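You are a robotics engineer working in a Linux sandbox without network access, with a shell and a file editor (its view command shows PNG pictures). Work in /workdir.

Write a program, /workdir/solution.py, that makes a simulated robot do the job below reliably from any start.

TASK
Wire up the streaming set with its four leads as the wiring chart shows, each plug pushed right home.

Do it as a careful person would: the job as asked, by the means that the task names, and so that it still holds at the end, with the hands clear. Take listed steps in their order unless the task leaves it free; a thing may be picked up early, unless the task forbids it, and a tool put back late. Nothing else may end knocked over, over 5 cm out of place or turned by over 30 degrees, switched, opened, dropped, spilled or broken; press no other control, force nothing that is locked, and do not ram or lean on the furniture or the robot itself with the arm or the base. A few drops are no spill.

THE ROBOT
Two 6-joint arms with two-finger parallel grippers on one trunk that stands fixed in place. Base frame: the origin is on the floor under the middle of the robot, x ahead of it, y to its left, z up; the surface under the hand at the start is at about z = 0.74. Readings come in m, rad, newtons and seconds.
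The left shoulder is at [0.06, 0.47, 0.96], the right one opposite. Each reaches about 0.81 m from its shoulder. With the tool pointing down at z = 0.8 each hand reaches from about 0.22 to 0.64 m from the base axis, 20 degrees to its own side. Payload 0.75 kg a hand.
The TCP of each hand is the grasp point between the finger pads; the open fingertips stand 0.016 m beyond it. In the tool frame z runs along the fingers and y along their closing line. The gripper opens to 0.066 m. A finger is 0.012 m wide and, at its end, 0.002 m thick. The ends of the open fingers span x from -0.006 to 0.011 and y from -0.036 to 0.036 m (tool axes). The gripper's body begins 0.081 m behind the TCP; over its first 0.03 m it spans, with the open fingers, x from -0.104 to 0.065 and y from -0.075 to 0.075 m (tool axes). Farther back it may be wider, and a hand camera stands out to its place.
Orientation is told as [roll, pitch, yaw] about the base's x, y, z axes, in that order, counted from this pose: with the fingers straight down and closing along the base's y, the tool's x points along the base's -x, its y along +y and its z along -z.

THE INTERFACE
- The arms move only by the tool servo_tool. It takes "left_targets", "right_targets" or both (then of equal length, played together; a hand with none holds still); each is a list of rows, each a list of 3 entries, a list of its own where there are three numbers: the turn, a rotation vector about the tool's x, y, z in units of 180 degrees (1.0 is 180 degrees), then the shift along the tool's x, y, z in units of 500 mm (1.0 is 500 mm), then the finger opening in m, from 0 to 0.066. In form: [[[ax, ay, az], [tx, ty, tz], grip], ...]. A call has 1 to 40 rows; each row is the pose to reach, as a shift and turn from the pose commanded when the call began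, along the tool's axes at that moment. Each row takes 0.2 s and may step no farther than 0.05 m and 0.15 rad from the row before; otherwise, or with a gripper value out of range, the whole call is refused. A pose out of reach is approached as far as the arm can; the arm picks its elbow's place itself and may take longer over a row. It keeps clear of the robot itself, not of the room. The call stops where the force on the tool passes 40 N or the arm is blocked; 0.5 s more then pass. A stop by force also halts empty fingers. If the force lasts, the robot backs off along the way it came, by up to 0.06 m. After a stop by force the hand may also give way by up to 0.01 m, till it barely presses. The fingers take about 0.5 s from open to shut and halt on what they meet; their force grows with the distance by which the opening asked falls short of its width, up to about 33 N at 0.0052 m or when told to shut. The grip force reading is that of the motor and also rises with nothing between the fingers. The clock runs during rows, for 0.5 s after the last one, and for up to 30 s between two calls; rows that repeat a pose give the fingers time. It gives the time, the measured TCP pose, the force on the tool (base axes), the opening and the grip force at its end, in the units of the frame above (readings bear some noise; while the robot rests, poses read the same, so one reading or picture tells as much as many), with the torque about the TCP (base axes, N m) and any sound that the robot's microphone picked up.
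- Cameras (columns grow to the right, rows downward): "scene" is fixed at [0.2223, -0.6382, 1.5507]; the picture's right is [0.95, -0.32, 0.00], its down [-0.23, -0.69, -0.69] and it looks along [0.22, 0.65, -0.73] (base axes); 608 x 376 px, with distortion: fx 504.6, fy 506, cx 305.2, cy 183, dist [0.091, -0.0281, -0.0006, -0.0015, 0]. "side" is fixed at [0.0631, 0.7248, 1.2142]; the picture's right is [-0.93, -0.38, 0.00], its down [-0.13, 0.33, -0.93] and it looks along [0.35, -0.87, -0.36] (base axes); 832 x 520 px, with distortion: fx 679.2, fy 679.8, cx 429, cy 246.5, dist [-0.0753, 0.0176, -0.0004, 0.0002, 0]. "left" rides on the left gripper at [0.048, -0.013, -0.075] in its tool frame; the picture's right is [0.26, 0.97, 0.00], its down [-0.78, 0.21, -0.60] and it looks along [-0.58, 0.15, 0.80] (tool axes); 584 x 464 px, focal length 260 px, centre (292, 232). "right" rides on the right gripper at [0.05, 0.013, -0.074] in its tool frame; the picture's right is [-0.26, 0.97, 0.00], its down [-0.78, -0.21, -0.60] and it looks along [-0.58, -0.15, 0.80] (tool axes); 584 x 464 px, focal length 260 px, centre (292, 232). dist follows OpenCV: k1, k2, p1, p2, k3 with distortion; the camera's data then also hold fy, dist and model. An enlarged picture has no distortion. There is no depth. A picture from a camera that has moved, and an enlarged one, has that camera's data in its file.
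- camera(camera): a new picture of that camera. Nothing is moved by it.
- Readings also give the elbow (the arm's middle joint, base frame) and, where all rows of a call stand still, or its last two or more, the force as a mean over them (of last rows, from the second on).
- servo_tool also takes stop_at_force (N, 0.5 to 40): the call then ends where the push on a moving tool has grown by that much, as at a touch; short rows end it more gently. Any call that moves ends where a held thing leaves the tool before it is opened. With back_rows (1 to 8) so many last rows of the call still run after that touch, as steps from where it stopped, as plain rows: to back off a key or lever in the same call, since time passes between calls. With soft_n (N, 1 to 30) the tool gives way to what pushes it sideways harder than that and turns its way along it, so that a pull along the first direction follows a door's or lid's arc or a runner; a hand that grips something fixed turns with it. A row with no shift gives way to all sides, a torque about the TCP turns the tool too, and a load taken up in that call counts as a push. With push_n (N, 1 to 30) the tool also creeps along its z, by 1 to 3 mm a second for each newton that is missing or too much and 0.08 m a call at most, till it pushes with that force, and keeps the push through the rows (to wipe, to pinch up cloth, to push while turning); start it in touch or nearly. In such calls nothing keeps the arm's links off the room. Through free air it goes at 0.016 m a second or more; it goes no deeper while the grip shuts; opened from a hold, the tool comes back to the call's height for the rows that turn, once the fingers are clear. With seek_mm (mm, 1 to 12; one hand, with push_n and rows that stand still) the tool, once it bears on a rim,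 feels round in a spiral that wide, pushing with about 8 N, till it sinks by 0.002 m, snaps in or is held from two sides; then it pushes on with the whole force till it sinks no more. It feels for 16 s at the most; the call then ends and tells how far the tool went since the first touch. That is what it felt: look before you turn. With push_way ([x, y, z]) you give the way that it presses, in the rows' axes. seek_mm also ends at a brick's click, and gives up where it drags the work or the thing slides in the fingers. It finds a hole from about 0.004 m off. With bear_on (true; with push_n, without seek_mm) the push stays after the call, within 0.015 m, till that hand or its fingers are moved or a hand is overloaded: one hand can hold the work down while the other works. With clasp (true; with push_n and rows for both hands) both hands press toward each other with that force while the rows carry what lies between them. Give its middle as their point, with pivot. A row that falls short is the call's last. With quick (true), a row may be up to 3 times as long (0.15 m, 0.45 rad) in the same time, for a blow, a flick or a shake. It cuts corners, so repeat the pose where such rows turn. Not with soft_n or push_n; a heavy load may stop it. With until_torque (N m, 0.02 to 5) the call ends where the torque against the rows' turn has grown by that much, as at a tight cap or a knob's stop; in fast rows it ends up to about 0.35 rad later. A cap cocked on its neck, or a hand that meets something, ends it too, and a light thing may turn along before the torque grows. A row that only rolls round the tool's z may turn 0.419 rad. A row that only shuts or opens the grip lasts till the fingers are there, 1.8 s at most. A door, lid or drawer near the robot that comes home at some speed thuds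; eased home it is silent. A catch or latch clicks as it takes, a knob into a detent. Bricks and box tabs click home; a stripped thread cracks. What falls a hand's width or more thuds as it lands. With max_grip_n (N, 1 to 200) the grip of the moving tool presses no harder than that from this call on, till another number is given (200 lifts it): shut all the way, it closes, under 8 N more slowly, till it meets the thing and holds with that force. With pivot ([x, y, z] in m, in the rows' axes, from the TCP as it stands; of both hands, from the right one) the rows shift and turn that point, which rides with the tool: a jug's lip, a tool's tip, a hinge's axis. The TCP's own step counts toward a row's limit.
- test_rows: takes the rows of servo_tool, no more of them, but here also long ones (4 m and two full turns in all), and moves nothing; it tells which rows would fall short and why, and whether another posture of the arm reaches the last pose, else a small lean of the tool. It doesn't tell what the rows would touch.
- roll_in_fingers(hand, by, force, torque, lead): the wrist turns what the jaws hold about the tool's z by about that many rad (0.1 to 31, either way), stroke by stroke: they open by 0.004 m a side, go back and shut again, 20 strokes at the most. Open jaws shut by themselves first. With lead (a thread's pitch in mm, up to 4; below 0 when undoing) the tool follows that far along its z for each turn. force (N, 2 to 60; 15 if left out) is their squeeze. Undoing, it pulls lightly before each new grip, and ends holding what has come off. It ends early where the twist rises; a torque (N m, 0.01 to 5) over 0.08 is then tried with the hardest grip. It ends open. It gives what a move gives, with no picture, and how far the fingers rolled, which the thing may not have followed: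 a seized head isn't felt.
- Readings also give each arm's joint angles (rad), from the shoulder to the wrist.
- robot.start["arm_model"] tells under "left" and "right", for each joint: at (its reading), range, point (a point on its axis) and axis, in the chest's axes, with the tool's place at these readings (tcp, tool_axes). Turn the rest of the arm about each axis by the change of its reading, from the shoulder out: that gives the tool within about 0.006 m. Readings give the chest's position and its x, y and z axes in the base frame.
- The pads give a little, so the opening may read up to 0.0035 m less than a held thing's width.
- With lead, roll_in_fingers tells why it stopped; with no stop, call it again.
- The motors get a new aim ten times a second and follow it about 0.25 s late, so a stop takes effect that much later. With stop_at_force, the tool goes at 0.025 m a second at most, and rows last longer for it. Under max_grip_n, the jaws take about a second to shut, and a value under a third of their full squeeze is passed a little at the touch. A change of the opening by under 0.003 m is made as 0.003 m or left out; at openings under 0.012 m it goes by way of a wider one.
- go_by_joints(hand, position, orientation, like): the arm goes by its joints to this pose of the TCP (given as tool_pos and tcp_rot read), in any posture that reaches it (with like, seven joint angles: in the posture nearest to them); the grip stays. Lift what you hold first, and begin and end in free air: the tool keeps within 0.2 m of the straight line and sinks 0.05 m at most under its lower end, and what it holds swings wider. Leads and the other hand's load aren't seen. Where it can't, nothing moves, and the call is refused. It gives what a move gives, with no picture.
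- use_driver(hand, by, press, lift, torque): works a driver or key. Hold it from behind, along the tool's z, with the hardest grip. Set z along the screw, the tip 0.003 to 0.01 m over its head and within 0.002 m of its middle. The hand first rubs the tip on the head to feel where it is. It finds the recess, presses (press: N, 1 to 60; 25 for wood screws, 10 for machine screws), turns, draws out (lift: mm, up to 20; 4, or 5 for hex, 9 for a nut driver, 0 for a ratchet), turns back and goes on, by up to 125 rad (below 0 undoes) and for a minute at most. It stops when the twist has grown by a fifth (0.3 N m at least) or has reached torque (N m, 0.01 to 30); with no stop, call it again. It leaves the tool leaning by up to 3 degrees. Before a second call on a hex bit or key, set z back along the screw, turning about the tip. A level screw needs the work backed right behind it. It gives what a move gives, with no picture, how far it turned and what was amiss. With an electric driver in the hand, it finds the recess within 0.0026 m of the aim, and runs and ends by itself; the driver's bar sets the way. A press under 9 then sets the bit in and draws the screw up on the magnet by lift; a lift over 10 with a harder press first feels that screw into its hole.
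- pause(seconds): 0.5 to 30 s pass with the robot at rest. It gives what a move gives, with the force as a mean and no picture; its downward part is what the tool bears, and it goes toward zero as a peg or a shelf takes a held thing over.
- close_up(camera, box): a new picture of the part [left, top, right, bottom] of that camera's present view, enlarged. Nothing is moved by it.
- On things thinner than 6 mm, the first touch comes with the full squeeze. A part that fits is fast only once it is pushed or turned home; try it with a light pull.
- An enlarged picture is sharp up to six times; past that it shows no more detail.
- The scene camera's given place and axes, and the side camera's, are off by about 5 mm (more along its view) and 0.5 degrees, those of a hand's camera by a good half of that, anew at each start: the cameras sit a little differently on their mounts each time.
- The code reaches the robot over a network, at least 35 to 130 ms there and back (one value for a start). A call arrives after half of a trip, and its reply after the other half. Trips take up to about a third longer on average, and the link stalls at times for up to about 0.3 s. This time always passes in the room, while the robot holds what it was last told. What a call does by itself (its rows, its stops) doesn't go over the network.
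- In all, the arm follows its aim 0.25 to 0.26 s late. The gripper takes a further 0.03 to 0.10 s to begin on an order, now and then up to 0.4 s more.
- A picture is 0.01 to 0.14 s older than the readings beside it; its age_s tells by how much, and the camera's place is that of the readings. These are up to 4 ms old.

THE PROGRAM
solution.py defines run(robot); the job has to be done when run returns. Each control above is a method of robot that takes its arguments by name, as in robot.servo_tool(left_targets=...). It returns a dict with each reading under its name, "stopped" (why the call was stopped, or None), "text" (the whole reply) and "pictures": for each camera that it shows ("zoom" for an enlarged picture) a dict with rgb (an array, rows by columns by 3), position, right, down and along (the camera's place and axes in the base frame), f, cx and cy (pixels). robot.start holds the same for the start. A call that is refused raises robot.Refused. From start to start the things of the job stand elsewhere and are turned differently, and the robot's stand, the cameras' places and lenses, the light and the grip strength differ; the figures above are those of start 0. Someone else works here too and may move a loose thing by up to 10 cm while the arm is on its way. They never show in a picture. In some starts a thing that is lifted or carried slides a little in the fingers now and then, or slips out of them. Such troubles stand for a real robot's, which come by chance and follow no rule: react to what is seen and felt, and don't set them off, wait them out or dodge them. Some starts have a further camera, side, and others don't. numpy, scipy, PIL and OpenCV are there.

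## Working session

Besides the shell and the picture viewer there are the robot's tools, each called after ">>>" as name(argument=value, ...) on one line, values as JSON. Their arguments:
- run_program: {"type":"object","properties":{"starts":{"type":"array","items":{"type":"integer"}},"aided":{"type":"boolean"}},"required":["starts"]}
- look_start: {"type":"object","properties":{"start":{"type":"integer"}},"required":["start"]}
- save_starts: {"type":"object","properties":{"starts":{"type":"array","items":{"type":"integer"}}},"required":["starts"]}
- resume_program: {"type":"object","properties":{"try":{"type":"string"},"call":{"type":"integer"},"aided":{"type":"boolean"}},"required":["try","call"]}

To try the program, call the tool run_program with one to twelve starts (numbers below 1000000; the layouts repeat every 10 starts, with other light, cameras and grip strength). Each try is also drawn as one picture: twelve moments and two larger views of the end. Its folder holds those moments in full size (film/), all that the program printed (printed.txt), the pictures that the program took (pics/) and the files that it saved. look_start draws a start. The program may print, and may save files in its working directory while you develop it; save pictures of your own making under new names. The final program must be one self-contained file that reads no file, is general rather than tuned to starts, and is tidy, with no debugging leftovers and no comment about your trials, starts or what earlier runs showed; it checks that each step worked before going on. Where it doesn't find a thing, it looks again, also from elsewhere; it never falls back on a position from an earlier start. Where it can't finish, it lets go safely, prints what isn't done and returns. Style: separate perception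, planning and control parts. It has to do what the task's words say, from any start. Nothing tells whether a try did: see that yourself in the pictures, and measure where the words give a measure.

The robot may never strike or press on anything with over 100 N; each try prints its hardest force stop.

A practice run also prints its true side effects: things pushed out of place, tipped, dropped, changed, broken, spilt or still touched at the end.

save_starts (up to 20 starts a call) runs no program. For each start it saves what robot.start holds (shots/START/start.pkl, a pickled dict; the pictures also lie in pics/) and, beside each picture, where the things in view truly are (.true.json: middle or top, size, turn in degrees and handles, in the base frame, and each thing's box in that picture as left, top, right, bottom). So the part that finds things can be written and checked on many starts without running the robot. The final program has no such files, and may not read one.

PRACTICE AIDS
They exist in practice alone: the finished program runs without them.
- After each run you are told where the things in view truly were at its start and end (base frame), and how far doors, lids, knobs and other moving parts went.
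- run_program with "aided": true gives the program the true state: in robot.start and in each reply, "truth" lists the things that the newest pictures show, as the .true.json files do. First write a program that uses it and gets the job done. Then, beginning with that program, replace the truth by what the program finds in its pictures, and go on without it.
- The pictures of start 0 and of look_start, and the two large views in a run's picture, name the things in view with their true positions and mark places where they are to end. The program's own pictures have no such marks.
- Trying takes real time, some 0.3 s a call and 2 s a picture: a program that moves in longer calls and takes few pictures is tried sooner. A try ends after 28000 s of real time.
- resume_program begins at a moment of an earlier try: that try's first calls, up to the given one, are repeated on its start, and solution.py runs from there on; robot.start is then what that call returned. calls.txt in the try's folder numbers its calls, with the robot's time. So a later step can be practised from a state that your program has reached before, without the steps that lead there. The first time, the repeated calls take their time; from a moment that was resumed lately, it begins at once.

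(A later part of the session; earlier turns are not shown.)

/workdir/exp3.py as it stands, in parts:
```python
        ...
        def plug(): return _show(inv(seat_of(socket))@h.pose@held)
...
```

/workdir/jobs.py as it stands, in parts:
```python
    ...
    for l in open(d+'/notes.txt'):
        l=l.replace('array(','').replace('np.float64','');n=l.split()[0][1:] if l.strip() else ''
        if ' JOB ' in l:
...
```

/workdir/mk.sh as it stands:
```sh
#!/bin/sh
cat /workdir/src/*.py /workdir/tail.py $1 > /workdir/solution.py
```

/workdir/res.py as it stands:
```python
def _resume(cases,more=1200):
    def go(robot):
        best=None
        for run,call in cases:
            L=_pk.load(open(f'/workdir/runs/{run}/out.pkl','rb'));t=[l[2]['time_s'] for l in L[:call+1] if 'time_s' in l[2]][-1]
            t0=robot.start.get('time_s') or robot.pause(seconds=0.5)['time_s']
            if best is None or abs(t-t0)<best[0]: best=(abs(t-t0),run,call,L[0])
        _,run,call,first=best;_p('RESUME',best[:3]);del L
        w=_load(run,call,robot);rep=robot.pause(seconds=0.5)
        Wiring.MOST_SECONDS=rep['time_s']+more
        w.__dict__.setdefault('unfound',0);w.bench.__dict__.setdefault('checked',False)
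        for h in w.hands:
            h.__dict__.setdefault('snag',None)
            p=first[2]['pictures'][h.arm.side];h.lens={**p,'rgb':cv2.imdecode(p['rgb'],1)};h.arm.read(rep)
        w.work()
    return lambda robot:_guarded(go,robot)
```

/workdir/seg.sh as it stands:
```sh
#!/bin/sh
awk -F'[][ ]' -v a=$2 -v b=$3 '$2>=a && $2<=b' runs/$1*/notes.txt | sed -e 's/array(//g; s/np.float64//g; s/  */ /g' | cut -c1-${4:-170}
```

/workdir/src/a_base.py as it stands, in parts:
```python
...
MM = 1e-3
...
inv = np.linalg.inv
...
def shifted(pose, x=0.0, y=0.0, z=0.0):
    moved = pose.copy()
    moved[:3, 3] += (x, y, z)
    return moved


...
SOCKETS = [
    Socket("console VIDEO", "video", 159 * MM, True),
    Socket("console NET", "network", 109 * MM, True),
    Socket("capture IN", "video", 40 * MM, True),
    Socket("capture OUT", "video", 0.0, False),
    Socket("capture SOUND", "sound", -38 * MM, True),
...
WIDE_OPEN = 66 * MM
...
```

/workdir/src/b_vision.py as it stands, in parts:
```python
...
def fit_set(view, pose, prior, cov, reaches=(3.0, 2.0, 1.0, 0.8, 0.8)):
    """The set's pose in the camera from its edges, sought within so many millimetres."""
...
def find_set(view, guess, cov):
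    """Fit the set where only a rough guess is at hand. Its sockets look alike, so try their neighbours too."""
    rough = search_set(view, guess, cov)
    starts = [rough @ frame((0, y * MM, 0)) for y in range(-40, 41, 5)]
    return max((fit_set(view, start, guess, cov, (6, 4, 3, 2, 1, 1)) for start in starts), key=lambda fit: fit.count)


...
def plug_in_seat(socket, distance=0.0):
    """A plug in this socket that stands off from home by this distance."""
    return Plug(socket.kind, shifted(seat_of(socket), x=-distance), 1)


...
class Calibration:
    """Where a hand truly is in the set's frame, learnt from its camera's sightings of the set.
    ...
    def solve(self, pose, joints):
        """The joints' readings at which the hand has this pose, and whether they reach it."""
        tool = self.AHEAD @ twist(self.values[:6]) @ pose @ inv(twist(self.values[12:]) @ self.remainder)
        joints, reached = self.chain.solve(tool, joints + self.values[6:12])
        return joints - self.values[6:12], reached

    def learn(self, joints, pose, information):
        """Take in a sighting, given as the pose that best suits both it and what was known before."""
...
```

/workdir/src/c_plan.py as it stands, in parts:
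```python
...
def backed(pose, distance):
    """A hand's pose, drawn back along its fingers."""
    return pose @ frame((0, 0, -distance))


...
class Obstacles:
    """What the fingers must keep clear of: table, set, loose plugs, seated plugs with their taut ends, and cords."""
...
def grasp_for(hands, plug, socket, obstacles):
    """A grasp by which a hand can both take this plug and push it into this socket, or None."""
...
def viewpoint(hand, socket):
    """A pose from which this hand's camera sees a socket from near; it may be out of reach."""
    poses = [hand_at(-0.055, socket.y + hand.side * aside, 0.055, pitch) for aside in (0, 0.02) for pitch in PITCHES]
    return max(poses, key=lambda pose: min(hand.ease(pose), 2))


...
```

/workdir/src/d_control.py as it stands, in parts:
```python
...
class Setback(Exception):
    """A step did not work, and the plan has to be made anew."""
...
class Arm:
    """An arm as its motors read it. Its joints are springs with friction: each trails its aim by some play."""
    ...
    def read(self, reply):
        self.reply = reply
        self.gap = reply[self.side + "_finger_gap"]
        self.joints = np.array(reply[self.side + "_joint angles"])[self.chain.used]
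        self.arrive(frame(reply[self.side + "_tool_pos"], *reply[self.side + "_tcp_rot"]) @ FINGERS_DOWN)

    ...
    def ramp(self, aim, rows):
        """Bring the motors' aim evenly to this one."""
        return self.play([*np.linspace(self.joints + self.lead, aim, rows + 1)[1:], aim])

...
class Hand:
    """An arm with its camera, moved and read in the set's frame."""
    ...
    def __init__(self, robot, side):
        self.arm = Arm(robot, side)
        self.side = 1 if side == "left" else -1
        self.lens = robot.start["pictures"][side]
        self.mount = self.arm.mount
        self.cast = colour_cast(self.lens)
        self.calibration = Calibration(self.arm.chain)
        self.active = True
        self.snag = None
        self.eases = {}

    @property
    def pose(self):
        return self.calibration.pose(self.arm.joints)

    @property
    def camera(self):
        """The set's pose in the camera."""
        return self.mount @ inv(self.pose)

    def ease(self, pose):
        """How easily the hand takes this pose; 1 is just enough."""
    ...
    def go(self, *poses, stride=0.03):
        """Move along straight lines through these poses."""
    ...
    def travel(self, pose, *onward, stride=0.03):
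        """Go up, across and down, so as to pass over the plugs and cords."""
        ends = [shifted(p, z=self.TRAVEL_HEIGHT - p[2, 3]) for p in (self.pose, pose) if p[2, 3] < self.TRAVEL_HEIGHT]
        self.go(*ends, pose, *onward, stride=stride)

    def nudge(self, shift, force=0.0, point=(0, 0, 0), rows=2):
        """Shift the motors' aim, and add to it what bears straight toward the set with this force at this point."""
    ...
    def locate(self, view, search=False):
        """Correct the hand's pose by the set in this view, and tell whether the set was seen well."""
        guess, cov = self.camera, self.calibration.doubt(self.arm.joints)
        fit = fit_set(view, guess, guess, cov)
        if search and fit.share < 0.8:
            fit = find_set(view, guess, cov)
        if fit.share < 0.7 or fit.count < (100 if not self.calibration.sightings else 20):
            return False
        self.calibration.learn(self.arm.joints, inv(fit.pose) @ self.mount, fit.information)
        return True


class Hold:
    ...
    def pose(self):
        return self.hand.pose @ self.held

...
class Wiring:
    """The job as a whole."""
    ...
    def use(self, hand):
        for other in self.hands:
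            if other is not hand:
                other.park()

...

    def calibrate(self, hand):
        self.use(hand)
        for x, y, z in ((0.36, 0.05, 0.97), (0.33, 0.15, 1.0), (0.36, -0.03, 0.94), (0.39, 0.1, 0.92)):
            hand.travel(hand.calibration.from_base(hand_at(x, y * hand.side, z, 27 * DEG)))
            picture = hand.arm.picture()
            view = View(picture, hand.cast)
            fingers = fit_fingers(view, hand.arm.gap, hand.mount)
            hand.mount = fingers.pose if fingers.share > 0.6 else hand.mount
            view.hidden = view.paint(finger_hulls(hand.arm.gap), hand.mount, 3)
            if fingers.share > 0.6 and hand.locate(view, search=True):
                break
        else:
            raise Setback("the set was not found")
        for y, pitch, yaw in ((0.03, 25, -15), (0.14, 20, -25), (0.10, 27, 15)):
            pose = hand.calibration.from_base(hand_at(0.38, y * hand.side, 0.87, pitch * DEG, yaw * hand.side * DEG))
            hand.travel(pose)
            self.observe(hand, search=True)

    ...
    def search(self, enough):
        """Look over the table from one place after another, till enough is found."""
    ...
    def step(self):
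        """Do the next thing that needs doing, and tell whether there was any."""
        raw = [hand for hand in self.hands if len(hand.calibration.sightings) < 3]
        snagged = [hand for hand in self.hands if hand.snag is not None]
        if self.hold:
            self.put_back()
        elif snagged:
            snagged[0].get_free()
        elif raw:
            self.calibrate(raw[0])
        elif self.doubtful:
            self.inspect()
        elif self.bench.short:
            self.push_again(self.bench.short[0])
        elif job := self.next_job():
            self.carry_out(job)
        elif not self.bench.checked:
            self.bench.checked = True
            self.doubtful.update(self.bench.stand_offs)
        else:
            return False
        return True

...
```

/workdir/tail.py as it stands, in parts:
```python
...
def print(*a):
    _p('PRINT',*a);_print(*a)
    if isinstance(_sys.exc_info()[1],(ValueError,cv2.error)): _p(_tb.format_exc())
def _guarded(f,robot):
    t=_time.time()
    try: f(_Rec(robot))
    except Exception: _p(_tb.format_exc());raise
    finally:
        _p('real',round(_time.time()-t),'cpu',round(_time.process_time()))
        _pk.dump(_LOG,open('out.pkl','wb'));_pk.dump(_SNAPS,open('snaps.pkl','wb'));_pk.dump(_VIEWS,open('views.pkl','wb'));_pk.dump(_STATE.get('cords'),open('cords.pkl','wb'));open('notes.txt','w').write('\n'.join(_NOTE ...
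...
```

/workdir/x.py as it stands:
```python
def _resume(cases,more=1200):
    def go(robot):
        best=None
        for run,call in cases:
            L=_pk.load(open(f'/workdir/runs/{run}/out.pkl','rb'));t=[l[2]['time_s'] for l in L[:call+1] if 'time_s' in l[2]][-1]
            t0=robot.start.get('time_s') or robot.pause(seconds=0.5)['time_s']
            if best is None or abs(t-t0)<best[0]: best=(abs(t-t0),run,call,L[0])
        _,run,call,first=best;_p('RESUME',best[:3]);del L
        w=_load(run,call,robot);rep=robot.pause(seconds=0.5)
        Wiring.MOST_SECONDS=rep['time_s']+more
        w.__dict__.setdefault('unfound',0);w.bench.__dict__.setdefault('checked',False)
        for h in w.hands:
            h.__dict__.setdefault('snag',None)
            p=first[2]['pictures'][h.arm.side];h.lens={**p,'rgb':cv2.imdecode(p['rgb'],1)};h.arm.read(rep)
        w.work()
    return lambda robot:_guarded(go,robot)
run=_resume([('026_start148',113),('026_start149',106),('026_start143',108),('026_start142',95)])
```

```bash
cd /workdir; python - <<'E'
import glob,re,collections
for pat in ('02[0-3]','026','027'):
    c=collections.Counter();worst=[]
    for f in glob.glob(f'runs/{pat}*/notes.txt'):
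        run=0;mx=0
        for l in open(f):
            m=re.search(r'locate (True|False) \((?:\'find\', )?([\d.]+), (\d+)\)',l)
            if not m: continue
            ok,sh,n=m.group(1)=='True',float(m.group(2)),int(m.group(3))
            k='ok' if ok else 'contra' if sh<0.5 and n>=12 else 'mid' if sh<0.7 and n>=12 else 'few'
            c[k]+=1
            run=0 if ok else run+(k=='contra');mx=max(mx,run)
        worst.append(mx)
    print(pat,dict(c),sorted(worst)[-8:])
E
```

```text
02[0-3] {'ok': 2229, 'few': 106, 'mid': 1} [0, 0, 0, 0, 0, 0, 0, 0]
026 {'ok': 6943, 'few': 1400, 'mid': 3} [0, 0, 0, 0, 0, 0, 0, 0]
027 {'few': 92, 'contra': 170, 'mid': 1} [170]
```

```bash
cd /workdir; cat > e.py <<'E'
def sub(f,a,b):
    s=open(f).read();assert s.count(a)==1,(f,a,s.count(a));open(f,'w').write(s.replace(a,b))
d='src/d_control.py'
sub(d,'''        self.calibration = Calibration(self.arm.chain)
        self.active = True
        self.snag = None
        self.eases = {}
''','''        self.active = True
        self.snag = None
        self.forget_set()

    def forget_set(self):
        self.calibration = Calibration(self.arm.chain)
        self.contradictions = 0
        self.eases = {}

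    @property
    def astray(self):
        """Whether the set has more than once not been seen where it should be."""
        return self.contradictions > 1
''')
sub(d,'''        fit = fit_set(view, guess, guess, cov)
        if search and fit.share < 0.8:
            fit = find_set(view, guess, cov)
        if fit.share < 0.7 or fit.count < (100 if not self.calibration.sightings else 20):
            return False
        self.calibration.learn(self.arm.joints, inv(fit.pose) @ self.mount, fit.information)
        return True
''','''        fit, known = fit_set(view, guess, guess, cov), bool(self.calibration.sightings)
        if search and fit.share < 0.8:
            fit = find_set(view, guess, cov)
        if fit.share >= 0.7 and fit.count >= (20 if known else 100):
            self.calibration.learn(self.arm.joints, inv(fit.pose) @ self.mount, fit.information)
            self.contradictions = 0
            return True
        self.contradictions += known and fit.share < 0.5 and fit.count > 11
        if self.astray:
            raise Setback("the set is not where it was taken to be")
        return False
''')
sub(d,'''    def calibrate(self, hand):
        self.use(hand)
''','''    def calibrate(self, hand):
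        """Find the hand's own fingers and the set from high up, and then look at the set from nearer."""
        self.use(hand)
        if hand.astray:
            hand.forget_set()
            self.bench.loose.clear()
        hand.arm.grip = WIDE_OPEN
''')
sub(d,'''if len(hand.calibration.sightings) < 3]''','''if len(hand.calibration.sightings) < 3 or hand.astray]''')
E
python e.py; sed -i "s/h.__dict__.setdefault('snag',None)/h.__dict__.setdefault('snag',None);h.__dict__.setdefault('contradictions',0)/" res.py
(cat res.py; echo "run=_resume([('026_start148',113),('026_start149',106),('026_start143',108),('026_start142',95)],1000)") > x.py; ./mk.sh x.py; python -c "import solution"
```

```text
(no output)
```

>>> resume_program(try="026_start148", call=113)

```text
start 148: the program ran to its end; ended at 868 s after 635 calls; force stops 0; side effects: none; picture: runs/028_start148/film.png
truly, at the start (base frame, m): video lead middle [0.303, 0.165, 0.743]; video plug middle [0.424, 0.193, 0.745], turned -90.0 degrees; video plug middle [0.424, 0.137, 0.745], turned -90.0 degrees; network lead middle [0.301, 0.045, 0.743]; network plug middle [0.415, 0.096, 0.746], turned -78.0 degrees; network plug middle [0.427, 0.041, 0.746], turned -79.0 degrees; sound lead middle [0.276, -0.034, 0.745]; sound plug middle [0.401, -0.065, 0.745], turned 82.0 degrees; sound plug middle [0.364, -0.098, 0.746], turned 44.0 degrees; usb lead middle [0.296, -0.202, 0.743]; usb plug middle [0.42, -0.198, 0.745], turned -101.0 degrees; usb plug middle [0.409, -0.252, 0.745], turned -101.0 degrees; worn stick module middle [0.405, -0.39, 0.757], turned -90.0 degrees; new stick module middle [0.439, -0.52, 0.775], turned -89.0 degrees; gamepad faceplate middle [0.445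, -0.54, 0.776], turned -90.0 degrees; game cartridge middle [0.325, 0.365, 0.748], turned -6.0 degrees
truly, at the end (base frame, m): video lead middle [0.362, 0.074, 0.765]; video plug middle [0.478, 0.135, 0.787], turned -90.0 degrees; video plug middle [0.478, 0.016, 0.787], turned -90.0 degrees; network lead middle [0.379, -0.038, 0.767]; network plug middle [0.482, 0.085, 0.787], turned -90.0 degrees; network plug middle [0.482, -0.16, 0.788], turned -90.0 degrees; sound lead middle [0.385, -0.148, 0.769]; sound plug middle [0.483, -0.062, 0.787], turned 91.0 degrees; sound plug middle [0.483, -0.238, 0.787], turned 89.0 degrees; usb lead middle [0.371, -0.153, 0.767]; usb plug middle [0.479, -0.2, 0.787], turned -90.0 degrees; usb plug middle [0.479, -0.101, 0.787], turned -89.0 degrees; worn stick module middle [0.405, -0.39, 0.757], turned -90.0 degrees; portable drive middle [0.455, 0.365, 0.748], turned 5.0 degrees; gamepad faceplate middle [0.445, -0.54, 0.776], turned -90.0 degrees; modular gamepad shell middle [0.428, -0.54, 0.761], turned -90.0 degrees
truly, parts that move: brown postal box right front ear turns from 90 (shut) to 0 (open) degrees: -0 at the start, -0 to -0 on the way, -0 at the end; brown postal box right side turns from 90 (shut) to 0 (open) degrees: 0 at the start, 0 to 0 on the way, 0 at the end; brown postal box right back ear turns from 90 (shut) to 0 (open) degrees: 0 at the start, 0 to 0 on the way, 0 at the end
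Setback: the set is not where it was taken to be.
Setback: the set is not where it was taken to be.
All eight plugs are home.
```

>>> resume_program(try="026_start143", call=108)

```text
start 143: the program ran to its end; ended at 804 s after 574 calls; force stops 0; side effects: none; picture: runs/029_start143/film.png
truly, at the start (base frame, m): video lead middle [0.285, 0.107, 0.743]; video plug middle [0.403, 0.141, 0.745], turned -87.0 degrees; video plug middle [0.406, 0.085, 0.745], turned -87.0 degrees; network lead middle [0.287, 0.008, 0.743]; network plug middle [0.408, 0.032, 0.746], turned -87.0 degrees; network plug middle [0.411, -0.022, 0.746], turned -96.0 degrees; sound lead middle [0.29, -0.088, 0.743]; sound plug middle [0.413, -0.074, 0.745], turned -94.0 degrees; sound plug middle [0.411, -0.13, 0.745], turned -98.0 degrees; usb lead middle [0.317, -0.221, 0.743]; usb plug middle [0.438, -0.246, 0.745], turned -115.0 degrees; usb plug middle [0.415, -0.297, 0.745], turned -115.0 degrees; game cartridge middle [0.325, 0.365, 0.748], turned -6.0 degrees; portable drive middle [0.455, 0.365, 0.748], turned 5.0 degrees; brown postal box right front ear middle [0.288, 0.469, 0.741], turned to -0.0 degrees (shut 90.0, open 0.0); brown postal box right side middle [0.378, 0.469, 0.741], turned to 0.0 degrees (shut 90.0, open 0.0)
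truly, at the end (base frame, m): video lead middle [0.373, 0.076, 0.767]; video plug middle [0.478, 0.017, 0.787], turned -91.0 degrees; video plug middle [0.478, 0.135, 0.788], turned -89.0 degrees; network lead middle [0.379, -0.037, 0.766]; network plug middle [0.482, 0.085, 0.787], turned -89.0 degrees; network plug middle [0.482, -0.16, 0.787], turned -91.0 degrees; sound lead middle [0.382, -0.124, 0.769]; sound plug middle [0.483, -0.062, 0.787], turned -90.0 degrees; sound plug middle [0.483, -0.238, 0.787], turned -91.0 degrees; usb lead middle [0.376, -0.134, 0.769]; usb plug middle [0.479, -0.1, 0.788], turned -89.0 degrees; usb plug middle [0.479, -0.199, 0.787], turned -92.0 degrees; game cartridge middle [0.325, 0.365, 0.748], turned -6.0 degrees; worn stick module middle [0.405, -0.39, 0.757], turned -90.0 degrees; portable drive middle [0.455, 0.365, 0.748], turned 5.0 degrees; brown postal box right front ear middle [0.288, 0.469, 0.741], turned to -0.0 degrees (shut 90.0, open 0.0)
truly, parts that move: brown postal box right front ear turns from 90 (shut) to 0 (open) degrees: -0 at the start, -0 to -0 on the way, -0 at the end; brown postal box right side turns from 90 (shut) to 0 (open) degrees: 0 at the start, 0 to 0 on the way, 0 at the end; brown postal box right back ear turns from 90 (shut) to 0 (open) degrees: 0 at the start, 0 to 0 on the way, 0 at the end
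Setback: the set is not where it was taken to be.
Setback: the set is not where it was taken to be.
Setback: the fingers did not close on the network plug alone.
All eight plugs are home.
```

```bash
cd /workdir; python jobs.py 028 029 | cut -c1-1800
```

```text
028_start148 10:!the set is not where it was taken to be. 27:!the set is not where it was taken to be. 96:u(-79,-173,-20)R22/27>coUSB 134:s(-131,-72,-45)R22/27>coLINE 139:s(-131,-73,-44)R15/-0>MOVE[-61,-96] 157:s(-75,-88,-21)R32/27>MOVE[-86,-123] 162:s(-74,-88,-22)R29/17>MOVE[-136,-78] 167:n(-129,55,-2)L21/27>csNET 205:v(-59,232,14)L23/27>csVIDEO 211:v(-61,219,18)L23/27>csVIDEO 215:BRUSH 257:s(-75,-88,-22)R32/27>MOVE[-86,-123] 262:s(-74,-88,-22)R29/17>MOVE[-136,-78] 281:s(-150,-74,-19)R22/27>coLINE again 345:u(-179,-35,95^-38:1)R22/27>caUSB 373:s(-130,-45,84)R22/27>caSOUND 413:u(-39,-148,23^-36:22)R73/27>MOVE[-60,-132] 431:u(-83,-92,51^-35:17)R22/27>caUSB 467:n(-98,3,-34)R21/27>coNET 511:v(-60,198,3)L23/27>csVIDEO 517:v(-59,195,6)L55/27>MOVE[-59,166] out61 535:v(-74,162,1)L23/27>caIN 572:v(-72,218,-5)L23/27>csVIDEO 609:NONE 634:NONE
029_start143 10:!the set is not where it was taken to be. 25:!the set is not where it was taken to be. 94:u(-89,-214,-9)R22/27>coUSB 100:u(-88,-206,-11)R22/27>coUSB 104:BRUSH 109:u(-95,-229,-17)R22/27>coUSB 115:u(-95,-229,-17)R22/27>coUSB 119:BRUSH 124:s(-60,-154,-11)R22/27>coLINE again 193:n(-55,-29,0)R49/17>MOVE[-61,0] 202:!the fingers did not close on the network 207:u(-105,-252,-22^-39:-4)R22/27>coUSB 244:v(-86,112,-24)L23/27>csVIDEO 284:n(-87,55,5)L21/27>csNET 324:v(-55,241,6)L23/27>caIN 361:n(-54,-32,1)R51/27>MOVE[-61,-15] 380:n(-67,-23,-19)R21/27>coNET 425:s(-75,-58,40)R22/27>caSOUND again 493:u(-78,-250,-60)R15/-0>MOVE[-61,-276] 511:u(-72,-272,-61)R22/27>caUSB 548:NONE 573:NONE
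```

```bash
cd /workdir; cat > x.py <<'E'
Calibration.AHEAD=shifted(Calibration.AHEAD,0.0209,-0.0492,0.0024)
E
(cat res.py; echo "run=_resume([('026_start142',1908)],40)") >> x.py; ./mk.sh x.py; python -c "import solution"
```

```text
(no output)
```

>>> resume_program(try="026_start142", call=1908)

```text
start 142: the program ran to its end; ended at 2531 s after 72 calls; force stops 1, the hardest at 49 N; side effects: none; picture: runs/030_start142/film.png
truly, at the start (base frame, m): video lead middle [0.314, 0.286, 0.743]; video plug middle [0.436, 0.306, 0.745], turned -94.0 degrees; video plug middle [0.432, 0.25, 0.745], turned -94.0 degrees; network lead middle [0.294, 0.12, 0.743]; network plug middle [0.419, 0.113, 0.746], turned -106.0 degrees; network plug middle [0.404, 0.059, 0.746], turned -106.0 degrees; sound lead middle [0.269, -0.06, 0.743]; sound plug middle [0.39, -0.024, 0.745], turned -87.0 degrees; sound plug middle [0.394, -0.08, 0.745], turned -87.0 degrees; usb lead middle [0.269, -0.182, 0.743]; usb plug middle [0.385, -0.139, 0.745], turned -83.0 degrees; usb plug middle [0.392, -0.195, 0.745], turned -83.0 degrees; worn stick module middle [0.405, -0.34, 0.757], turned -90.0 degrees; new stick module middle [0.439, -0.47, 0.775], turned -89.0 degrees; gamepad faceplate middle [0.445, -0.49, 0.776], turned -90.0 degrees
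truly, at the end (base frame, m): video lead middle [0.251, 0.254, 0.745]; video plug middle [0.366, 0.241, 0.757], turned -105.0 degrees; video plug middle [0.374, 0.253, 0.745], turned -85.0 degrees; network lead middle [0.399, 0.012, 0.768]; network plug middle [0.483, -0.11, 0.787], turned -90.0 degrees; network plug middle [0.482, 0.135, 0.787], turned -89.0 degrees; sound lead middle [0.382, -0.138, 0.769]; sound plug middle [0.482, -0.012, 0.787], turned -89.0 degrees; sound plug middle [0.481, -0.187, 0.787], turned -91.0 degrees; usb lead middle [0.278, -0.203, 0.744]; usb plug middle [0.38, -0.206, 0.746], turned 105.0 degrees; usb plug middle [0.398, -0.245, 0.745], turned 53.0 degrees; worn stick module middle [0.405, -0.34, 0.757], turned -90.0 degrees; game cartridge middle [0.325, 0.415, 0.748], turned -6.0 degrees; new stick module middle [0.439, -0.47, 0.775], turned -89.0 degrees; gamepad faceplate middle [0.445, -0.49, 0.776], turned -90.0 degrees
truly, parts that move: brown postal box right front ear turns from 90 (shut) to 0 (open) degrees: -0 at the start, -0 to -0 on the way, -0 at the end; brown postal box right side turns from 90 (shut) to 0 (open) degrees: 0 at the start, 0 to 0 on the way, 0 at the end; brown postal box right back ear turns from 90 (shut) to 0 (open) degrees: 0 at the start, 0 to 0 on the way, 0 at the end
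Setback: the right hand was stopped on its way.
Not plugged home: console VIDEO, capture IN, capture USB, computer USB.
```

```bash
cd /workdir; ./seg.sh 030 0 22 210
```

```text
[0 0s] RESUME (0.09999999999990905, '026_start142', 1908)
[2 2435s] >> ['stopped in row 7 (right hand): the force on the tool passed its limit at 49 N (the readings are from after the stop); the commanded pose is now the measured one']
[2 2435s] PRINT Setback: the right hand was stopped on its way.
[2 2435s] GETFREE [ 10.8 9.2 -10.6]
[3 2436s] grip 0.012 0.0122 0.1 [-126.3 -231.3 129.5 0.4 -1.8 -1.9]
[4 2440s] go right [ -90.8 -199.4 209.5 0.4 -1.8 -1.9] err [-4. -4.1 0.7 -1.2 1.3 -0.3] F [0.3, -0.6, -3.3] q [1.34, 1.46]
[5 2441s] go right [-130. -234.5 160. 0.4 0.1 -1. ] err [-0.7 -0.7 0.6 0.2 -0.3 -0.3] F [3.6, 5.1, -1.4] q [1.71, 1.22]
[6 2441s] locate True (1.0, 80) [ 0.3 0.1 0.1 0.1 -0.1 -0. ]
[6 2441s] plugs u(-97,-272,-37|1.00) u(-115,-232,17|0.69)
[6 2441s] loose u(-97,-272,-37|1.00) u(-115,-232,17|0.69)
[7 2444s] go right [-130. -84.6 160. 0.4 0.1 -1. ] err [ 0.2 0.3 -2.7 -0.5 0.1 0.2] F [-5.1, -6.5, -1.4] q [1.08, 1.46]
[8 2444s] locate True (1.0, 107) [-0.1 0. 0.1 0. -0. -0. ]
[8 2444s] plugs u(-97,-272,-38|0.97) u(-114,-233,17|0.64)
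[8 2444s] loose u(-97,-272,-38|0.97) u(-114,-233,17|0.64)
[9 2447s] go right [-171.7 -364.5 196.3 0.4 0.1 -1. ] err [-1.9 0.4 0.6 0.9 -0. -0.3] F [4.0, 2.8, 0.0] q [2.04, 1.26]
[10 2449s] go left [-130. 171. 160. 0.3 -0.1 -0.4] err [ 1.1 -0.6 -4.4 0.8 0.3 0. ] F [-4.4, 3.2, -1.3] q [1.67, 1.24]
[11 2449s] locate True (0.89, 40) [-0.2 -0. 0.1 -0. -0.1 -0. ]
[11 2449s] plugs 
[11 2449s] loose u(-97,-272,-38|0.87) u(-114,-233,17|0.57)
[12 2452s] go left [-130. 21. 160. 0.3 -0.1 -0.4] err [ 0.7 -0.3 -1.7 0.3 -0.1 -0.6] F [-4.8, 8.1, -1.8] q [1.03, 1.48]
[13 2452s] locate True (0.99, 100) [-0.1 -0. -0.2 0.1 0. -0. ]
[13 2452s] plugs 
[13 2452s] loose u(-97,-272,-38|0.79) u(-114,-233,17|0.52)
[14 2454s] go left [-200. -29. 160. 0.3 -0.1 -0.4] err [-1.1 -0.4 -1.1 0.2 -0.2 0.2] F [-3.9, 8.5, -1.4] q [0.99, 1.5]
[15 2454s] locate True (0.99, 141) [ 0.3 -0. -0.1 -0. 0. 0. ]
[15 2454s] plugs u(-97,-271,-37|0.94) v(-123,226,-15|0.72) u(-114,-233,18|0.65)
[15 2454s] loose u(-97,-271,-37|0.94) v(-123,226,-15|0.72) u(-114,-233,18|0.65)
[16 2456s] go left [-200. 91. 160. 0.3 -0.1 -0.4] err [ 2.4 -0.1 1. -0.2 -0. 0.3] F [3.3, -5.9, -0.4] q [1.6, 1.26]
[17 2456s] locate True (0.95, 113) [ 0.1 0. 0. -0. -0.1 0. ]
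[17 2456s] plugs 
[17 2456s] loose u(-97,-271,-37|0.85) v(-123,226,-15|0.65) u(-114,-233,18|0.59)
[18 2460s] go left [-200. 271. 160. 0.3 -0.1 -0.4] err [ 0.5 -0. 1.7 -0.6 -0.2 -0.2] F [2.8, -3.2, 0.2] q [2.13, 1.14]
[19 2460s] locate False (1.0, 5) [0. 0. 0. 0. 0. 0.]
[19 2460s] plugs v(-121,226,3|0.58)
[19 2460s] loose u(-97,-271,-37|0.77) v(-121,226,3|0.58) u(-114,-233,18|0.53)
[20 2461s] go left [-174.4 300.8 196.1 0.3 -0.1 -0.4] err [-0.3 -1.6 0.9 -0.1 -0.1 0.1] F [-1.3, 0.0, -1.7] q [2.02, 1.27]
[21 2462s] go right [-200. -334.5 160. 0.4 0.1 -1. ] err [ 1.1 -1. -2.1 -0.3 0.2 0.1] F [0.6, -1.0, 2.4] q [2.14, 1.14]
[22 2462s] locate True (1.0, 24) [-0.1 -0.1 -0. -0. 0. -0. ]
[22 2462s] plugs 
[22 2462s] loose u(-97,-271,-37|0.69) v(-121,226,3|0.52) u(-114,-233,18|0.47)
```

```bash
cd /workdir; python - <<'E'
import glob,re,collections,numpy as np
D=collections.defaultdict(list)
for f in sorted(glob.glob('runs/02[0-389]*/notes.txt')):
    last={}
    for l in open(f):
        m=re.search(r'STANDOFF (\w+ \w+) (-?[\d.]+) ([\d.]+)',l.replace('np.float64(','').replace(')',''))
        if m: last[m.group(1)]=float(m.group(2))
    for k,v in last.items(): D[k].append(v)
for k,v in sorted(D.items()): print(k.ljust(15),len(v),np.round(np.percentile(v,[0,10,50,90,100]),1))
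E
grep -E "STANDOFF|pop|snap" runs/026_start142/notes.txt | sed -e 's/array(//g; s/np.float64//g; s/  */ /g' | cut -c1-110 | grep -E "LINE|SOUND|pop" | tail -12; ls runs/023_start130
```

```text
capture IN      36 [-1.  -0.6 -0.2 -0.   0.1]
capture SOUND   36 [-0.7 -0.6 -0.5 -0.3 -0.2]
capture USB     35 [-1.  -0.6 -0.4 -0.   0.3]
computer LINE   35 [-1.  -0.9 -0.6 -0.2  0.5]
computer NET    36 [-2.1 -1.  -0.6 -0.3 -0.1]
computer USB    36 [-0.9 -0.8 -0.5 -0.1  0.2]
console NET     36 [-0.9 -0.7 -0.3 -0.1  0.3]
console VIDEO   36 [-1.  -0.9 -0.6 -0.1  0.5]
[2828 3650s] STANDOFF capture SOUND -0.4 0.9 [ 0.4 0.1 -0.3 0. 1.3 -0.2]
[4963 6739s] STANDOFF computer LINE None 0.0 [ 0. 0. 0. -0. 0. -0.]
[4966 6741s] STANDOFF computer LINE None 0.0 [-0. -0. 0. 0. 0. -0.]
[4969 6744s] STANDOFF computer LINE None 0.0 [ 0. 0. 0. -0. 0. 0.]
[5071 6883s] STANDOFF computer LINE -0.9 0.91 [ 0.9 0.8 -0.7 0.1 1.9 0.4]
[5135 6978s] STANDOFF capture SOUND 0.1 0.9 [-0.1 -0.3 0.1 -0.7 0.6 0.9]
[5151 6994s] STANDOFF computer LINE -0.9 0.91 [ 0.9 -0.1 -0.7 0.5 1.9 0.1]
[5167 7011s] STANDOFF capture SOUND 0.9 0.9 [-0.9 -0.2 -0.4 -0.1 1.7 0.7]
[5176 7022s] STANDOFF capture SOUND 1.1 0.88 [-1.1 -0.2 -0.2 -0.2 1.2 0.9]
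[5185 7033s] STANDOFF capture SOUND 1.0 0.89 [-1. -0.2 -0.2 0.1 1.4 0.8]
[5341 7258s] STANDOFF capture SOUND 1.2 0.9 [-1.2 -0.3 -0.2 -0.2 1.5 0.8]
[5350 7266s] STANDOFF computer LINE -0.9 0.91 [ 0.9 -0. -0.7 0. 1.8 0.2]
calls.txt
cords.pkl
film
film.png
notes.txt
out.pkl
pics
printed.txt
snaps.pkl
solution.py
views.pkl
```

```bash
cd /workdir; ./seg.sh 026_start142 5128 5186 175 | grep -vE "plugs|loose|locate"
```

```text
[5129 6972s] go left [-110. 91. 120. 0.2 -0.1 -0.4] err [-0.5 0. -3.2 0.5 -0.6 0. ] F [-4.3, 6.2, 0.3] q [1.4, 1.24]
[5131 6975s] go left [-110. -29. 120. 0.2 -0.1 -0.4] err [ 0.1 -1.7 2.7 0.3 -0.2 -0.4] F [-5.8, 11.0, -1.1] q [0.59, 1.62]
[5132 6975s] JOB None cpu 0.0
[5133 6978s] go left [-55. -38. 55. 0. -27. 0.] err [ 1.2 1.4 -4.5 0.3 0.7 -0. ] F [-0.8, 0.7, 1.6] q [0.95, 1.07]
[5135 6978s] STANDOFF capture SOUND 0.1 0.9 [-0.1 -0.3 0.1 -0.7 0.6 0.9]
[5136 6980s] go left [-55. -56. 55. 0. -27. 0.] err [-0.2 -2. 1.2 -0.3 -0.3 0.1] F [-6.7, 10.3, 0.6] q [0.79, 1.15]
[5138 6980s] STANDOFF capture USB None 0.23 [-1.7 -1.5 -0.9 -3.5 3.5 1.8]
[5139 6983s] go left [-80. -41. 55. 0. -27. 0.] err [-0.5 -0. -2.7 0.5 -0.2 -0.3] F [5.6, -10.3, -2.0] q [1.03, 1.06]
[5141 6983s] STANDOFF capture USB None 0.42 [-1.5 -1.6 -0.8 -2.7 3.6 -0.5]
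[5142 6985s] go left [-35. -56. 75. 0. -27. 0.] err [ 4.9 3.2 2.4 0.1 -0. 0.7] F [-6.6, 11.8, 0.3] q [0.62, 1.25]
[5144 6985s] STANDOFF capture USB None 0.24 [-2.2 -1.7 -0.3 -7.5 1. 1.9]
[5145 6988s] go left [-55. 109. 55. 0. -27. 0.] err [-1.3 -1.4 -0.8 -0.4 0.2 0.3] F [4.0, -5.1, -1.7] q [1.7, 0.69]
[5147 6988s] STANDOFF console NET -0.2 1.0 [ 0.2 -0.2 -0.2 0.7 0.5 1.3]
[5148 6992s] go left [-174.6 300.9 196.6 0.2 -0.1 -0.4] err [-0.2 0.1 2.7 -1. -0.6 -0.2] F [4.0, -3.4, 0.2] q [2.03, 1.26]
[5149 6994s] go right [ -55. -214. 55. 0. -27. 0.] err [-0.3 -0.9 -4. -0.9 0.4 0.5] F [-3.2, -3.7, 0.6] q [1.84, 0.62]
[5151 6994s] STANDOFF computer LINE -0.9 0.91 [ 0.9 -0.1 -0.7 0.5 1.9 0.1]
[5152 6996s] go right [ -55. -176. 55. 0. -27. 0.] err [-1.5 0. -1.3 -0.1 0.1 -0. ] F [-3.3, -4.6, 2.0] q [1.72, 0.68]
[5154 6996s] STANDOFF computer USB 0.6 0.91 [-0.6 0.2 -0.3 0.1 -3.7 -4.1]
[5155 6999s] go right [ -55. -136. 55. 0. -27. 0.] err [-1.5 -1.5 0.7 -0.4 -0.1 0.2] F [-3.8, -5.7, 1.5] q [1.58, 0.77]
[5157 6999s] STANDOFF computer NET 0.1 0.88 [-0.1 0.1 0.1 1.4 -0.7 0.1]
[5157 6999s] PUSH AGAIN capture SOUND
[5158 7002s] go right [-42.5 -38. 48.3 0. -27. 0. ] err [ 2.3 0.7 -2.7 -0.1 -0. 0. ] F [-5.1, -8.5, 1.5] q [1.01, 1.02]
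[5160 7004s] go right [-31.1 -38. 26.1 0. -27. 0. ] err [ 0.9 -1.7 0.5 -0.2 -0.1 0.1] F [-5.2, -8.0, 1.2] q [0.99, 0.99]
[5161 7006s] go right [-22.1 -38. 8.2 0. -27. 0. ] err [-0.5 2. 0.8 0.4 0.1 -0.4] F [-4.9, -9.0, 0.4] q [0.94, 0.98]
[5162 7007s] go right [-22.1 -38. 8.2 0. -27. 0. ] err [-0.3 -1.1 -1.7 -0.1 0.4 -0.2] F [4.7, 7.7, -1.5] q [0.94, 0.98]
[5163 7008s] go right [-22.1 -38. 8.2 0. -27. 0. ] err [-0.2 -2.3 -3.2 -0.7 -0.2 0.8] F [5.9, 7.6, -2.6] q [0.96, 0.97]
[5164 7010s] go right [-40.5 -40.1 40.6 -0.7 -27.2 0.8] err [-0.6 0.2 -0.3 0.4 0.2 -0.2] F [5.2, 7.5, -2.5] q [1.04, 1.0]
[5164 7010s] PRINT Setback: the fingers did not get round the sound plug.
[5165 7011s] go right [-55. -38. 55. 0. -27. 0.] err [-0.4 1. 1. -0.4 -0.1 0.4] F [6.0, 8.8, -2.3] q [1.07, 1.03]
[5167 7011s] STANDOFF capture SOUND 0.9 0.9 [-0.9 -0.2 -0.4 -0.1 1.7 0.7]
[5167 7011s] PUSH AGAIN capture SOUND
[5168 7014s] go right [-43.2 -38. 48.3 0. -27. 0. ] err [ 2.8 -1.7 1.8 0.7 -0.3 -0.9] F [-4.9, -7.4, 1.1] q [1.04, 1.01]
[5170 7016s] go right [-31.9 -38. 26.1 0. -27. 0. ] err [-1.6 1.1 -0.5 0.2 0. -0.2] F [-5.8, -7.8, 1.6] q [0.99, 0.99]
[5171 7018s] go right [-22.8 -38. 8.2 0. -27. 0. ] err [ 0.3 2.4 1.1 -0.4 -0.1 0.2] F [-5.9, -7.6, 1.3] q [0.92, 1.0]
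[5172 7019s] go right [-22.8 -38. 8.2 0. -27. 0. ] err [-1.4 -2.7 -5.1 -0.3 0.5 0.4] F [6.3, 9.5, -2.9] q [0.96, 0.97]
[5173 7020s] go right [-42. -40.6 38.9 -0.3 -26.5 0.4] err [-1. 0.2 1.8 0. 0. -0.3] F [5.9, 8.7, -2.8] q [1.03, 1.01]
[5173 7020s] PRINT Setback: the fingers did not get round the sound plug.
[5174 7022s] go right [-55. -38. 55. 0. -27. 0.] err [ 0.7 -0.6 -0.8 -0.2 -0.1 0.3] F [4.0, 7.9, -2.2] q [1.07, 1.02]
[5176 7022s] STANDOFF capture SOUND 1.1 0.88 [-1.1 -0.2 -0.2 -0.2 1.2 0.9]
[5176 7022s] PUSH AGAIN capture SOUND
[5177 7025s] go right [-43.4 -38. 48.3 0. -27. 0. ] err [ 2.3 -2. 2.7 0.4 -0.2 -0.7] F [-4.2, -6.8, 1.0] q [1.03, 1.02]
[5179 7027s] go right [-32.1 -38. 26.1 0. -27. 0. ] err [-2.8 1.6 -0.3 0.4 -0.2 0.2] F [-5.8, -7.1, 0.8] q [1.0, 0.98]
[5180 7029s] go right [-23. -38. 8.2 0. -27. 0. ] err [ 0.9 1.6 0.6 0.1 0.2 -0.1] F [-5.4, -7.8, 1.4] q [0.93, 0.99]
[5181 7030s] go right [-23. -38. 8.2 0. -27. 0. ] err [-1. -1.8 -4.8 -0.6 0.4 0.5] F [6.1, 9.0, -3.6] q [0.95, 0.98]
[5182 7032s] go right [-41.9 -39.6 39.2 -0.6 -26.6 0.5] err [-0.4 0.4 0.9 -0.1 0.1 -0.2] F [6.0, 9.1, -2.4] q [1.02, 1.02]
[5182 7032s] PRINT Setback: the fingers did not get round the sound plug.
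[5183 7033s] go right [-55. -38. 55. 0. -27. 0.] err [-1.6 2. -0.2 -0.2 -0.2 0.3] F [5.1, 8.2, -2.4] q [1.07, 1.02]
[5185 7033s] STANDOFF capture SOUND 1.0 0.89 [-1. -0.2 -0.2 0.1 1.4 0.8]
[5185 7033s] PUSH AGAIN computer USB
[5186 7036s] go right [ -43.3 -176. 48.6 0. -27. 0. ] err [ 0.9 -2.7 2.6 0.9 -0.2 -1.1] F [4.2, 4.9, -2.6] q [1.7, 0.67]
```

```bash
cd /workdir; cat > t17.py <<'E'
import glob,re,collections,numpy as np,sys
def nums(s): return [float(x) for x in re.findall(r'-?\d+\.\d*',s)]
for pat in sys.argv[1:]:
  C=collections.Counter();seqs=[]
  for f in sorted(glob.glob(f'runs/{pat}*/notes.txt')):
    mode=None;gos=[]
    for l in open(f):
        l=l.replace('np.float64','')
        if 'PUSH AGAIN' in l: mode='again '+l.split('AGAIN ')[1].strip();gos=[]
        elif ' JOB ' in l: mode='take';gos=[]
        elif mode and '  go ' in l:
            g=l.split('[')[2].split(']')[0];e=nums(l.split('err')[1].split(']')[0])[:3]
            gos.append((g,e))
        elif mode and ('grip 0.0 ' in l or 'did not get round' in l):
            ok='grip' in l
            if not ok: gos=gos[:-1]
            g=[e for x,e in gos if np.abs(np.array(nums(x))-nums(gos[-1][0])).max()<0.15]
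            C[mode.split()[0],len(g),ok]+=1
            if mode!='take' or not ok: seqs.append((f[5:17],mode,ok,g))
            mode=None
  print(pat,sorted(C.items()))
  for s in seqs: print('  ',*s)
E
python t17.py '02[0-3]' '02[689]' | cut -c1-150
```

```text
02[0-3] [(('again', 1, True), 21), (('again', 2, True), 8), (('again', 3, True), 3), (('again', 4, True), 1), (('take', 1, True), 264), (('take', 2, T
   020_start103 again computer LINE True [[0.3, 0.3, 0.6]]
   020_start104 again computer LINE True [[-0.8, 0.1, 0.6]]
   020_start105 again computer LINE True [[-0.6, 1.3, -0.3], [1.0, -0.2, 0.4]]
   020_start106 again computer LINE True [[0.3, 0.5, -0.1]]
   020_start106 again computer NET True [[0.9, -0.3, -0.9]]
   020_start107 again computer LINE True [[-0.2, 0.8, 0.4]]
   020_start109 again computer LINE True [[-0.1, 2.1, -2.0], [-0.4, -0.3, 0.6]]
   020_start112 take False [[-4.7, 10.4, 10.2], [-4.2, 9.7, 9.7], [-3.8, 8.8, 9.6], [-2.9, 8.3, 9.4]]
   020_start112 again capture USB True [[1.3, 2.6, 0.5], [-2.1, -3.0, -4.7], [0.9, 2.4, 3.0], [-0.6, -2.1, -1.3]]
   020_start112 again capture SOUND True [[0.6, 0.3, 0.3]]
   021_start110 again computer LINE True [[0.2, 1.1, 0.2], [-1.1, -0.3, -1.1]]
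   021_start113 again capture SOUND True [[-0.1, 1.1, 1.7], [0.2, -1.4, -1.2], [-0.5, -0.2, -0.8]]
   021_start114 again computer LINE True [[0.1, -0.2, 0.5]]
   021_start114 again computer NET True [[0.3, -0.6, -0.7]]
   021_start119 again capture SOUND True [[-1.3, 0.6, 0.2]]
   021_start119 again console NET True [[-0.1, 0.1, 0.2]]
   021_start119 again computer USB True [[0.3, 1.7, 0.8], [0.2, -0.2, 0.5]]
   021_start119 again console NET True [[-1.3, 1.2, -0.7], [0.7, 0.2, 0.3]]
   022_start120 again computer LINE True [[-0.7, 0.2, -0.4]]
   022_start121 again computer LINE True [[0.7, -1.1, 1.5], [0.2, 1.6, 0.4], [-0.3, -0.6, -0.7]]
   022_start121 again computer USB True [[-0.6, 0.1, 0.5]]
   022_start125 again computer LINE True [[-0.2, 1.4, 0.0], [-0.1, 0.0, -0.5]]
   022_start127 again capture SOUND True [[-0.6, 0.6, 0.1]]
   022_start127 again computer LINE True [[0.1, 1.5, 1.5], [0.3, 0.2, 0.2]]
   022_start127 again capture IN True [[0.3, 0.5, -0.3]]
   023_start130 again computer LINE True [[1.5, 1.7, -2.1], [-0.3, -1.4, 0.9], [0.1, -0.3, -0.7]]
   023_start130 take False [[-1.2, 2.7, 3.6], [0.7, 3.4, 3.2], [1.1, 3.3, 3.1]]
   023_start133 again computer LINE True [[0.6, 0.3, 0.5]]
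   023_start134 again capture SOUND True [[-0.5, 0.8, -0.2]]
   023_start134 again computer LINE True [[-1.3, -0.1, 0.2]]
   023_start136 again computer LINE True [[0.5, 0.3, -0.6]]
   023_start137 again computer LINE True [[0.6, -0.3, -0.6]]
   023_start138 again computer LINE True [[-0.0, 1.1, 0.8], [0.3, 1.0, -0.6]]
   023_start139 again capture SOUND True [[1.5, -0.0, -1.1]]
   023_start139 again computer LINE True [[-0.8, 0.6, -0.1]]
02[689] [(('again', 1, True), 11), (('again', 2, False), 2), (('again', 2, True), 3), (('again', 3, False), 4), (('again', 3, True), 1), (('again', 4,
   026_start141 again computer LINE True [[2.0, 1.5, 1.3], [-1.2, 0.0, -1.5], [2.0, -0.1, 1.9], [-0.2, 0.0, -0.5]]
   026_start142 take False [[-1.3, 1.4, 3.0], [-0.5, 2.2, 2.7], [-0.5, 2.1, 2.4]]
   026_start142 take False [[-1.2, 2.2, 3.5], [-0.8, 2.5, 3.0], [-0.0, 2.2, 2.4], [0.0, 2.5, 2.5]]
   026_start142 take False [[-0.7, 2.1, 4.9], [0.9, 2.7, 4.8]]
   026_start142 again capture SOUND True [[-0.5, 0.5, 0.1]]
   026_start142 again capture SOUND False [[-0.5, 2.0, 0.8], [-0.3, -1.1, -1.7], [-0.2, -2.3, -3.2]]
   026_start142 again capture SOUND False [[0.3, 2.4, 1.1], [-1.4, -2.7, -5.1]]
   026_start142 again capture SOUND False [[0.9, 1.6, 0.6], [-1.0, -1.8, -4.8]]
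   026_start142 again computer USB True [[0.1, 0.8, -0.5]]
   026_start143 again computer LINE False [[0.7, 1.5, 0.1], [1.0, 1.3, 1.2], [-1.5, -2.6, -1.3]]
   026_start143 again computer LINE True [[1.6, -1.0, 0.0]]
   026_start144 again computer LINE True [[0.2, 1.3, -0.4], [-0.9, 0.0, -1.0]]
   026_start144 again capture USB True [[0.6, 0.2, -0.4]]
   026_start144 again capture USB False [[1.2, -1.0, 0.3], [-1.7, 2.6, -0.5], [2.3, -2.4, -0.1]]
   026_start144 again capture USB True [[-2.2, -0.6, -0.2]]
   026_start145 take False [[0.3, -5.4, 9.0]]
   026_start146 again computer LINE True [[-0.4, 1.2, 0.6], [0.8, 0.2, -0.0]]
   026_start146 again computer LINE True [[-0.1, 0.7, 0.2]]
   026_start147 again computer LINE True [[0.2, 0.4, 1.0]]
   026_start148 again computer LINE True [[-0.4, -0.0, 0.4]]
   026_start148 again computer NET True [[0.8, -0.1, 0.0]]
   026_start149 again computer LINE False [[1.3, 1.1, -1.0], [0.2, 0.2, 1.4], [-0.6, -2.1, -1.4]]
   026_start149 again computer LINE True [[-0.7, 0.7, -0.2]]
   028_start148 again computer LINE True [[0.7, 0.9, 0.7]]
   029_start143 again computer LINE True [[0.4, 1.9, -1.0], [-0.1, -0.8, 0.5]]
   029_start143 again capture SOUND True [[-0.4, -1.0, 1.3], [-0.2, 1.2, 0.6], [0.8, 0.6, -0.1]]
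```

```bash
cd /workdir; cat > exp4.py <<'E'
def _exp(robot):
    w=Wiring(robot);R=[]
    for h in w.hands: w.calibrate(h)
    tol=np.array([2.5,1,1.2])*MM
    for name in ('computer LINE','capture SOUND','capture USB','console NET'):
        s=next(x for x in SOCKETS if x.name==name);plug=plug_in_seat(s,2*MM)
        g=grasp_for(w.hands,plug,s,Obstacles());h=g.hand;goal=plug.pose@shifted(g.pose,z=-4*MM);w.use(h);h.arm.grip=g.opening
        def err(): return (goal-h.pose)[:3,3]
        def ok(): return (abs(err())<tol).all()
        for v in range(4):
            h.travel(viewpoint(h,s));h.travel(backed(goal,0.045));h.go(backed(goal,0.02),stride=0.01);E=[]
            if v==2:
                h.go(backed(goal,0.006),stride=5*MM)
                for k in range(7):
                    E.append(-err())
                    if ok(): break
                    h.nudge(0.7*err())
                else: E.append(-err())
            else:
                h.go(goal,stride=5*MM);P=Arm.PLAY
                for k in range(7):
                    E.append(-err())
                    if ok(): break
                    if v==0: h.go(goal,stride=5*MM)
                    elif v==1: h.nudge(err())
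                    else:
                        a=h.arm;d=h.calibration.solve(goal,a.joints)[0]-a.joints
                        lead=np.clip(a.lead,-P,P) if k==0 else lead
                        new=np.where(abs(d)>0.7e-3,(lead+np.sign(d)*P)/2,lead)
                        a.ramp(a.joints+a.lead+d+new-lead,2);lead=new
                else: E.append(-err())
            R.append((name,v,np.array(E)))
    _pk.dump(R,open('exp.pkl','wb'))
Hand.nudge=Hand.nudge.__closure__[[c.cell_contents.__name__ if callable(c.cell_contents) else '' for c in Hand.nudge.__closure__].index('nudge')].cell_contents
def run(robot): _guarded(_exp,robot)
E
./mk.sh exp4.py; python -c "import solution;print(solution.Hand.nudge)"
```

```text
<function Hand.nudge at 0x7f86fe514180>
```

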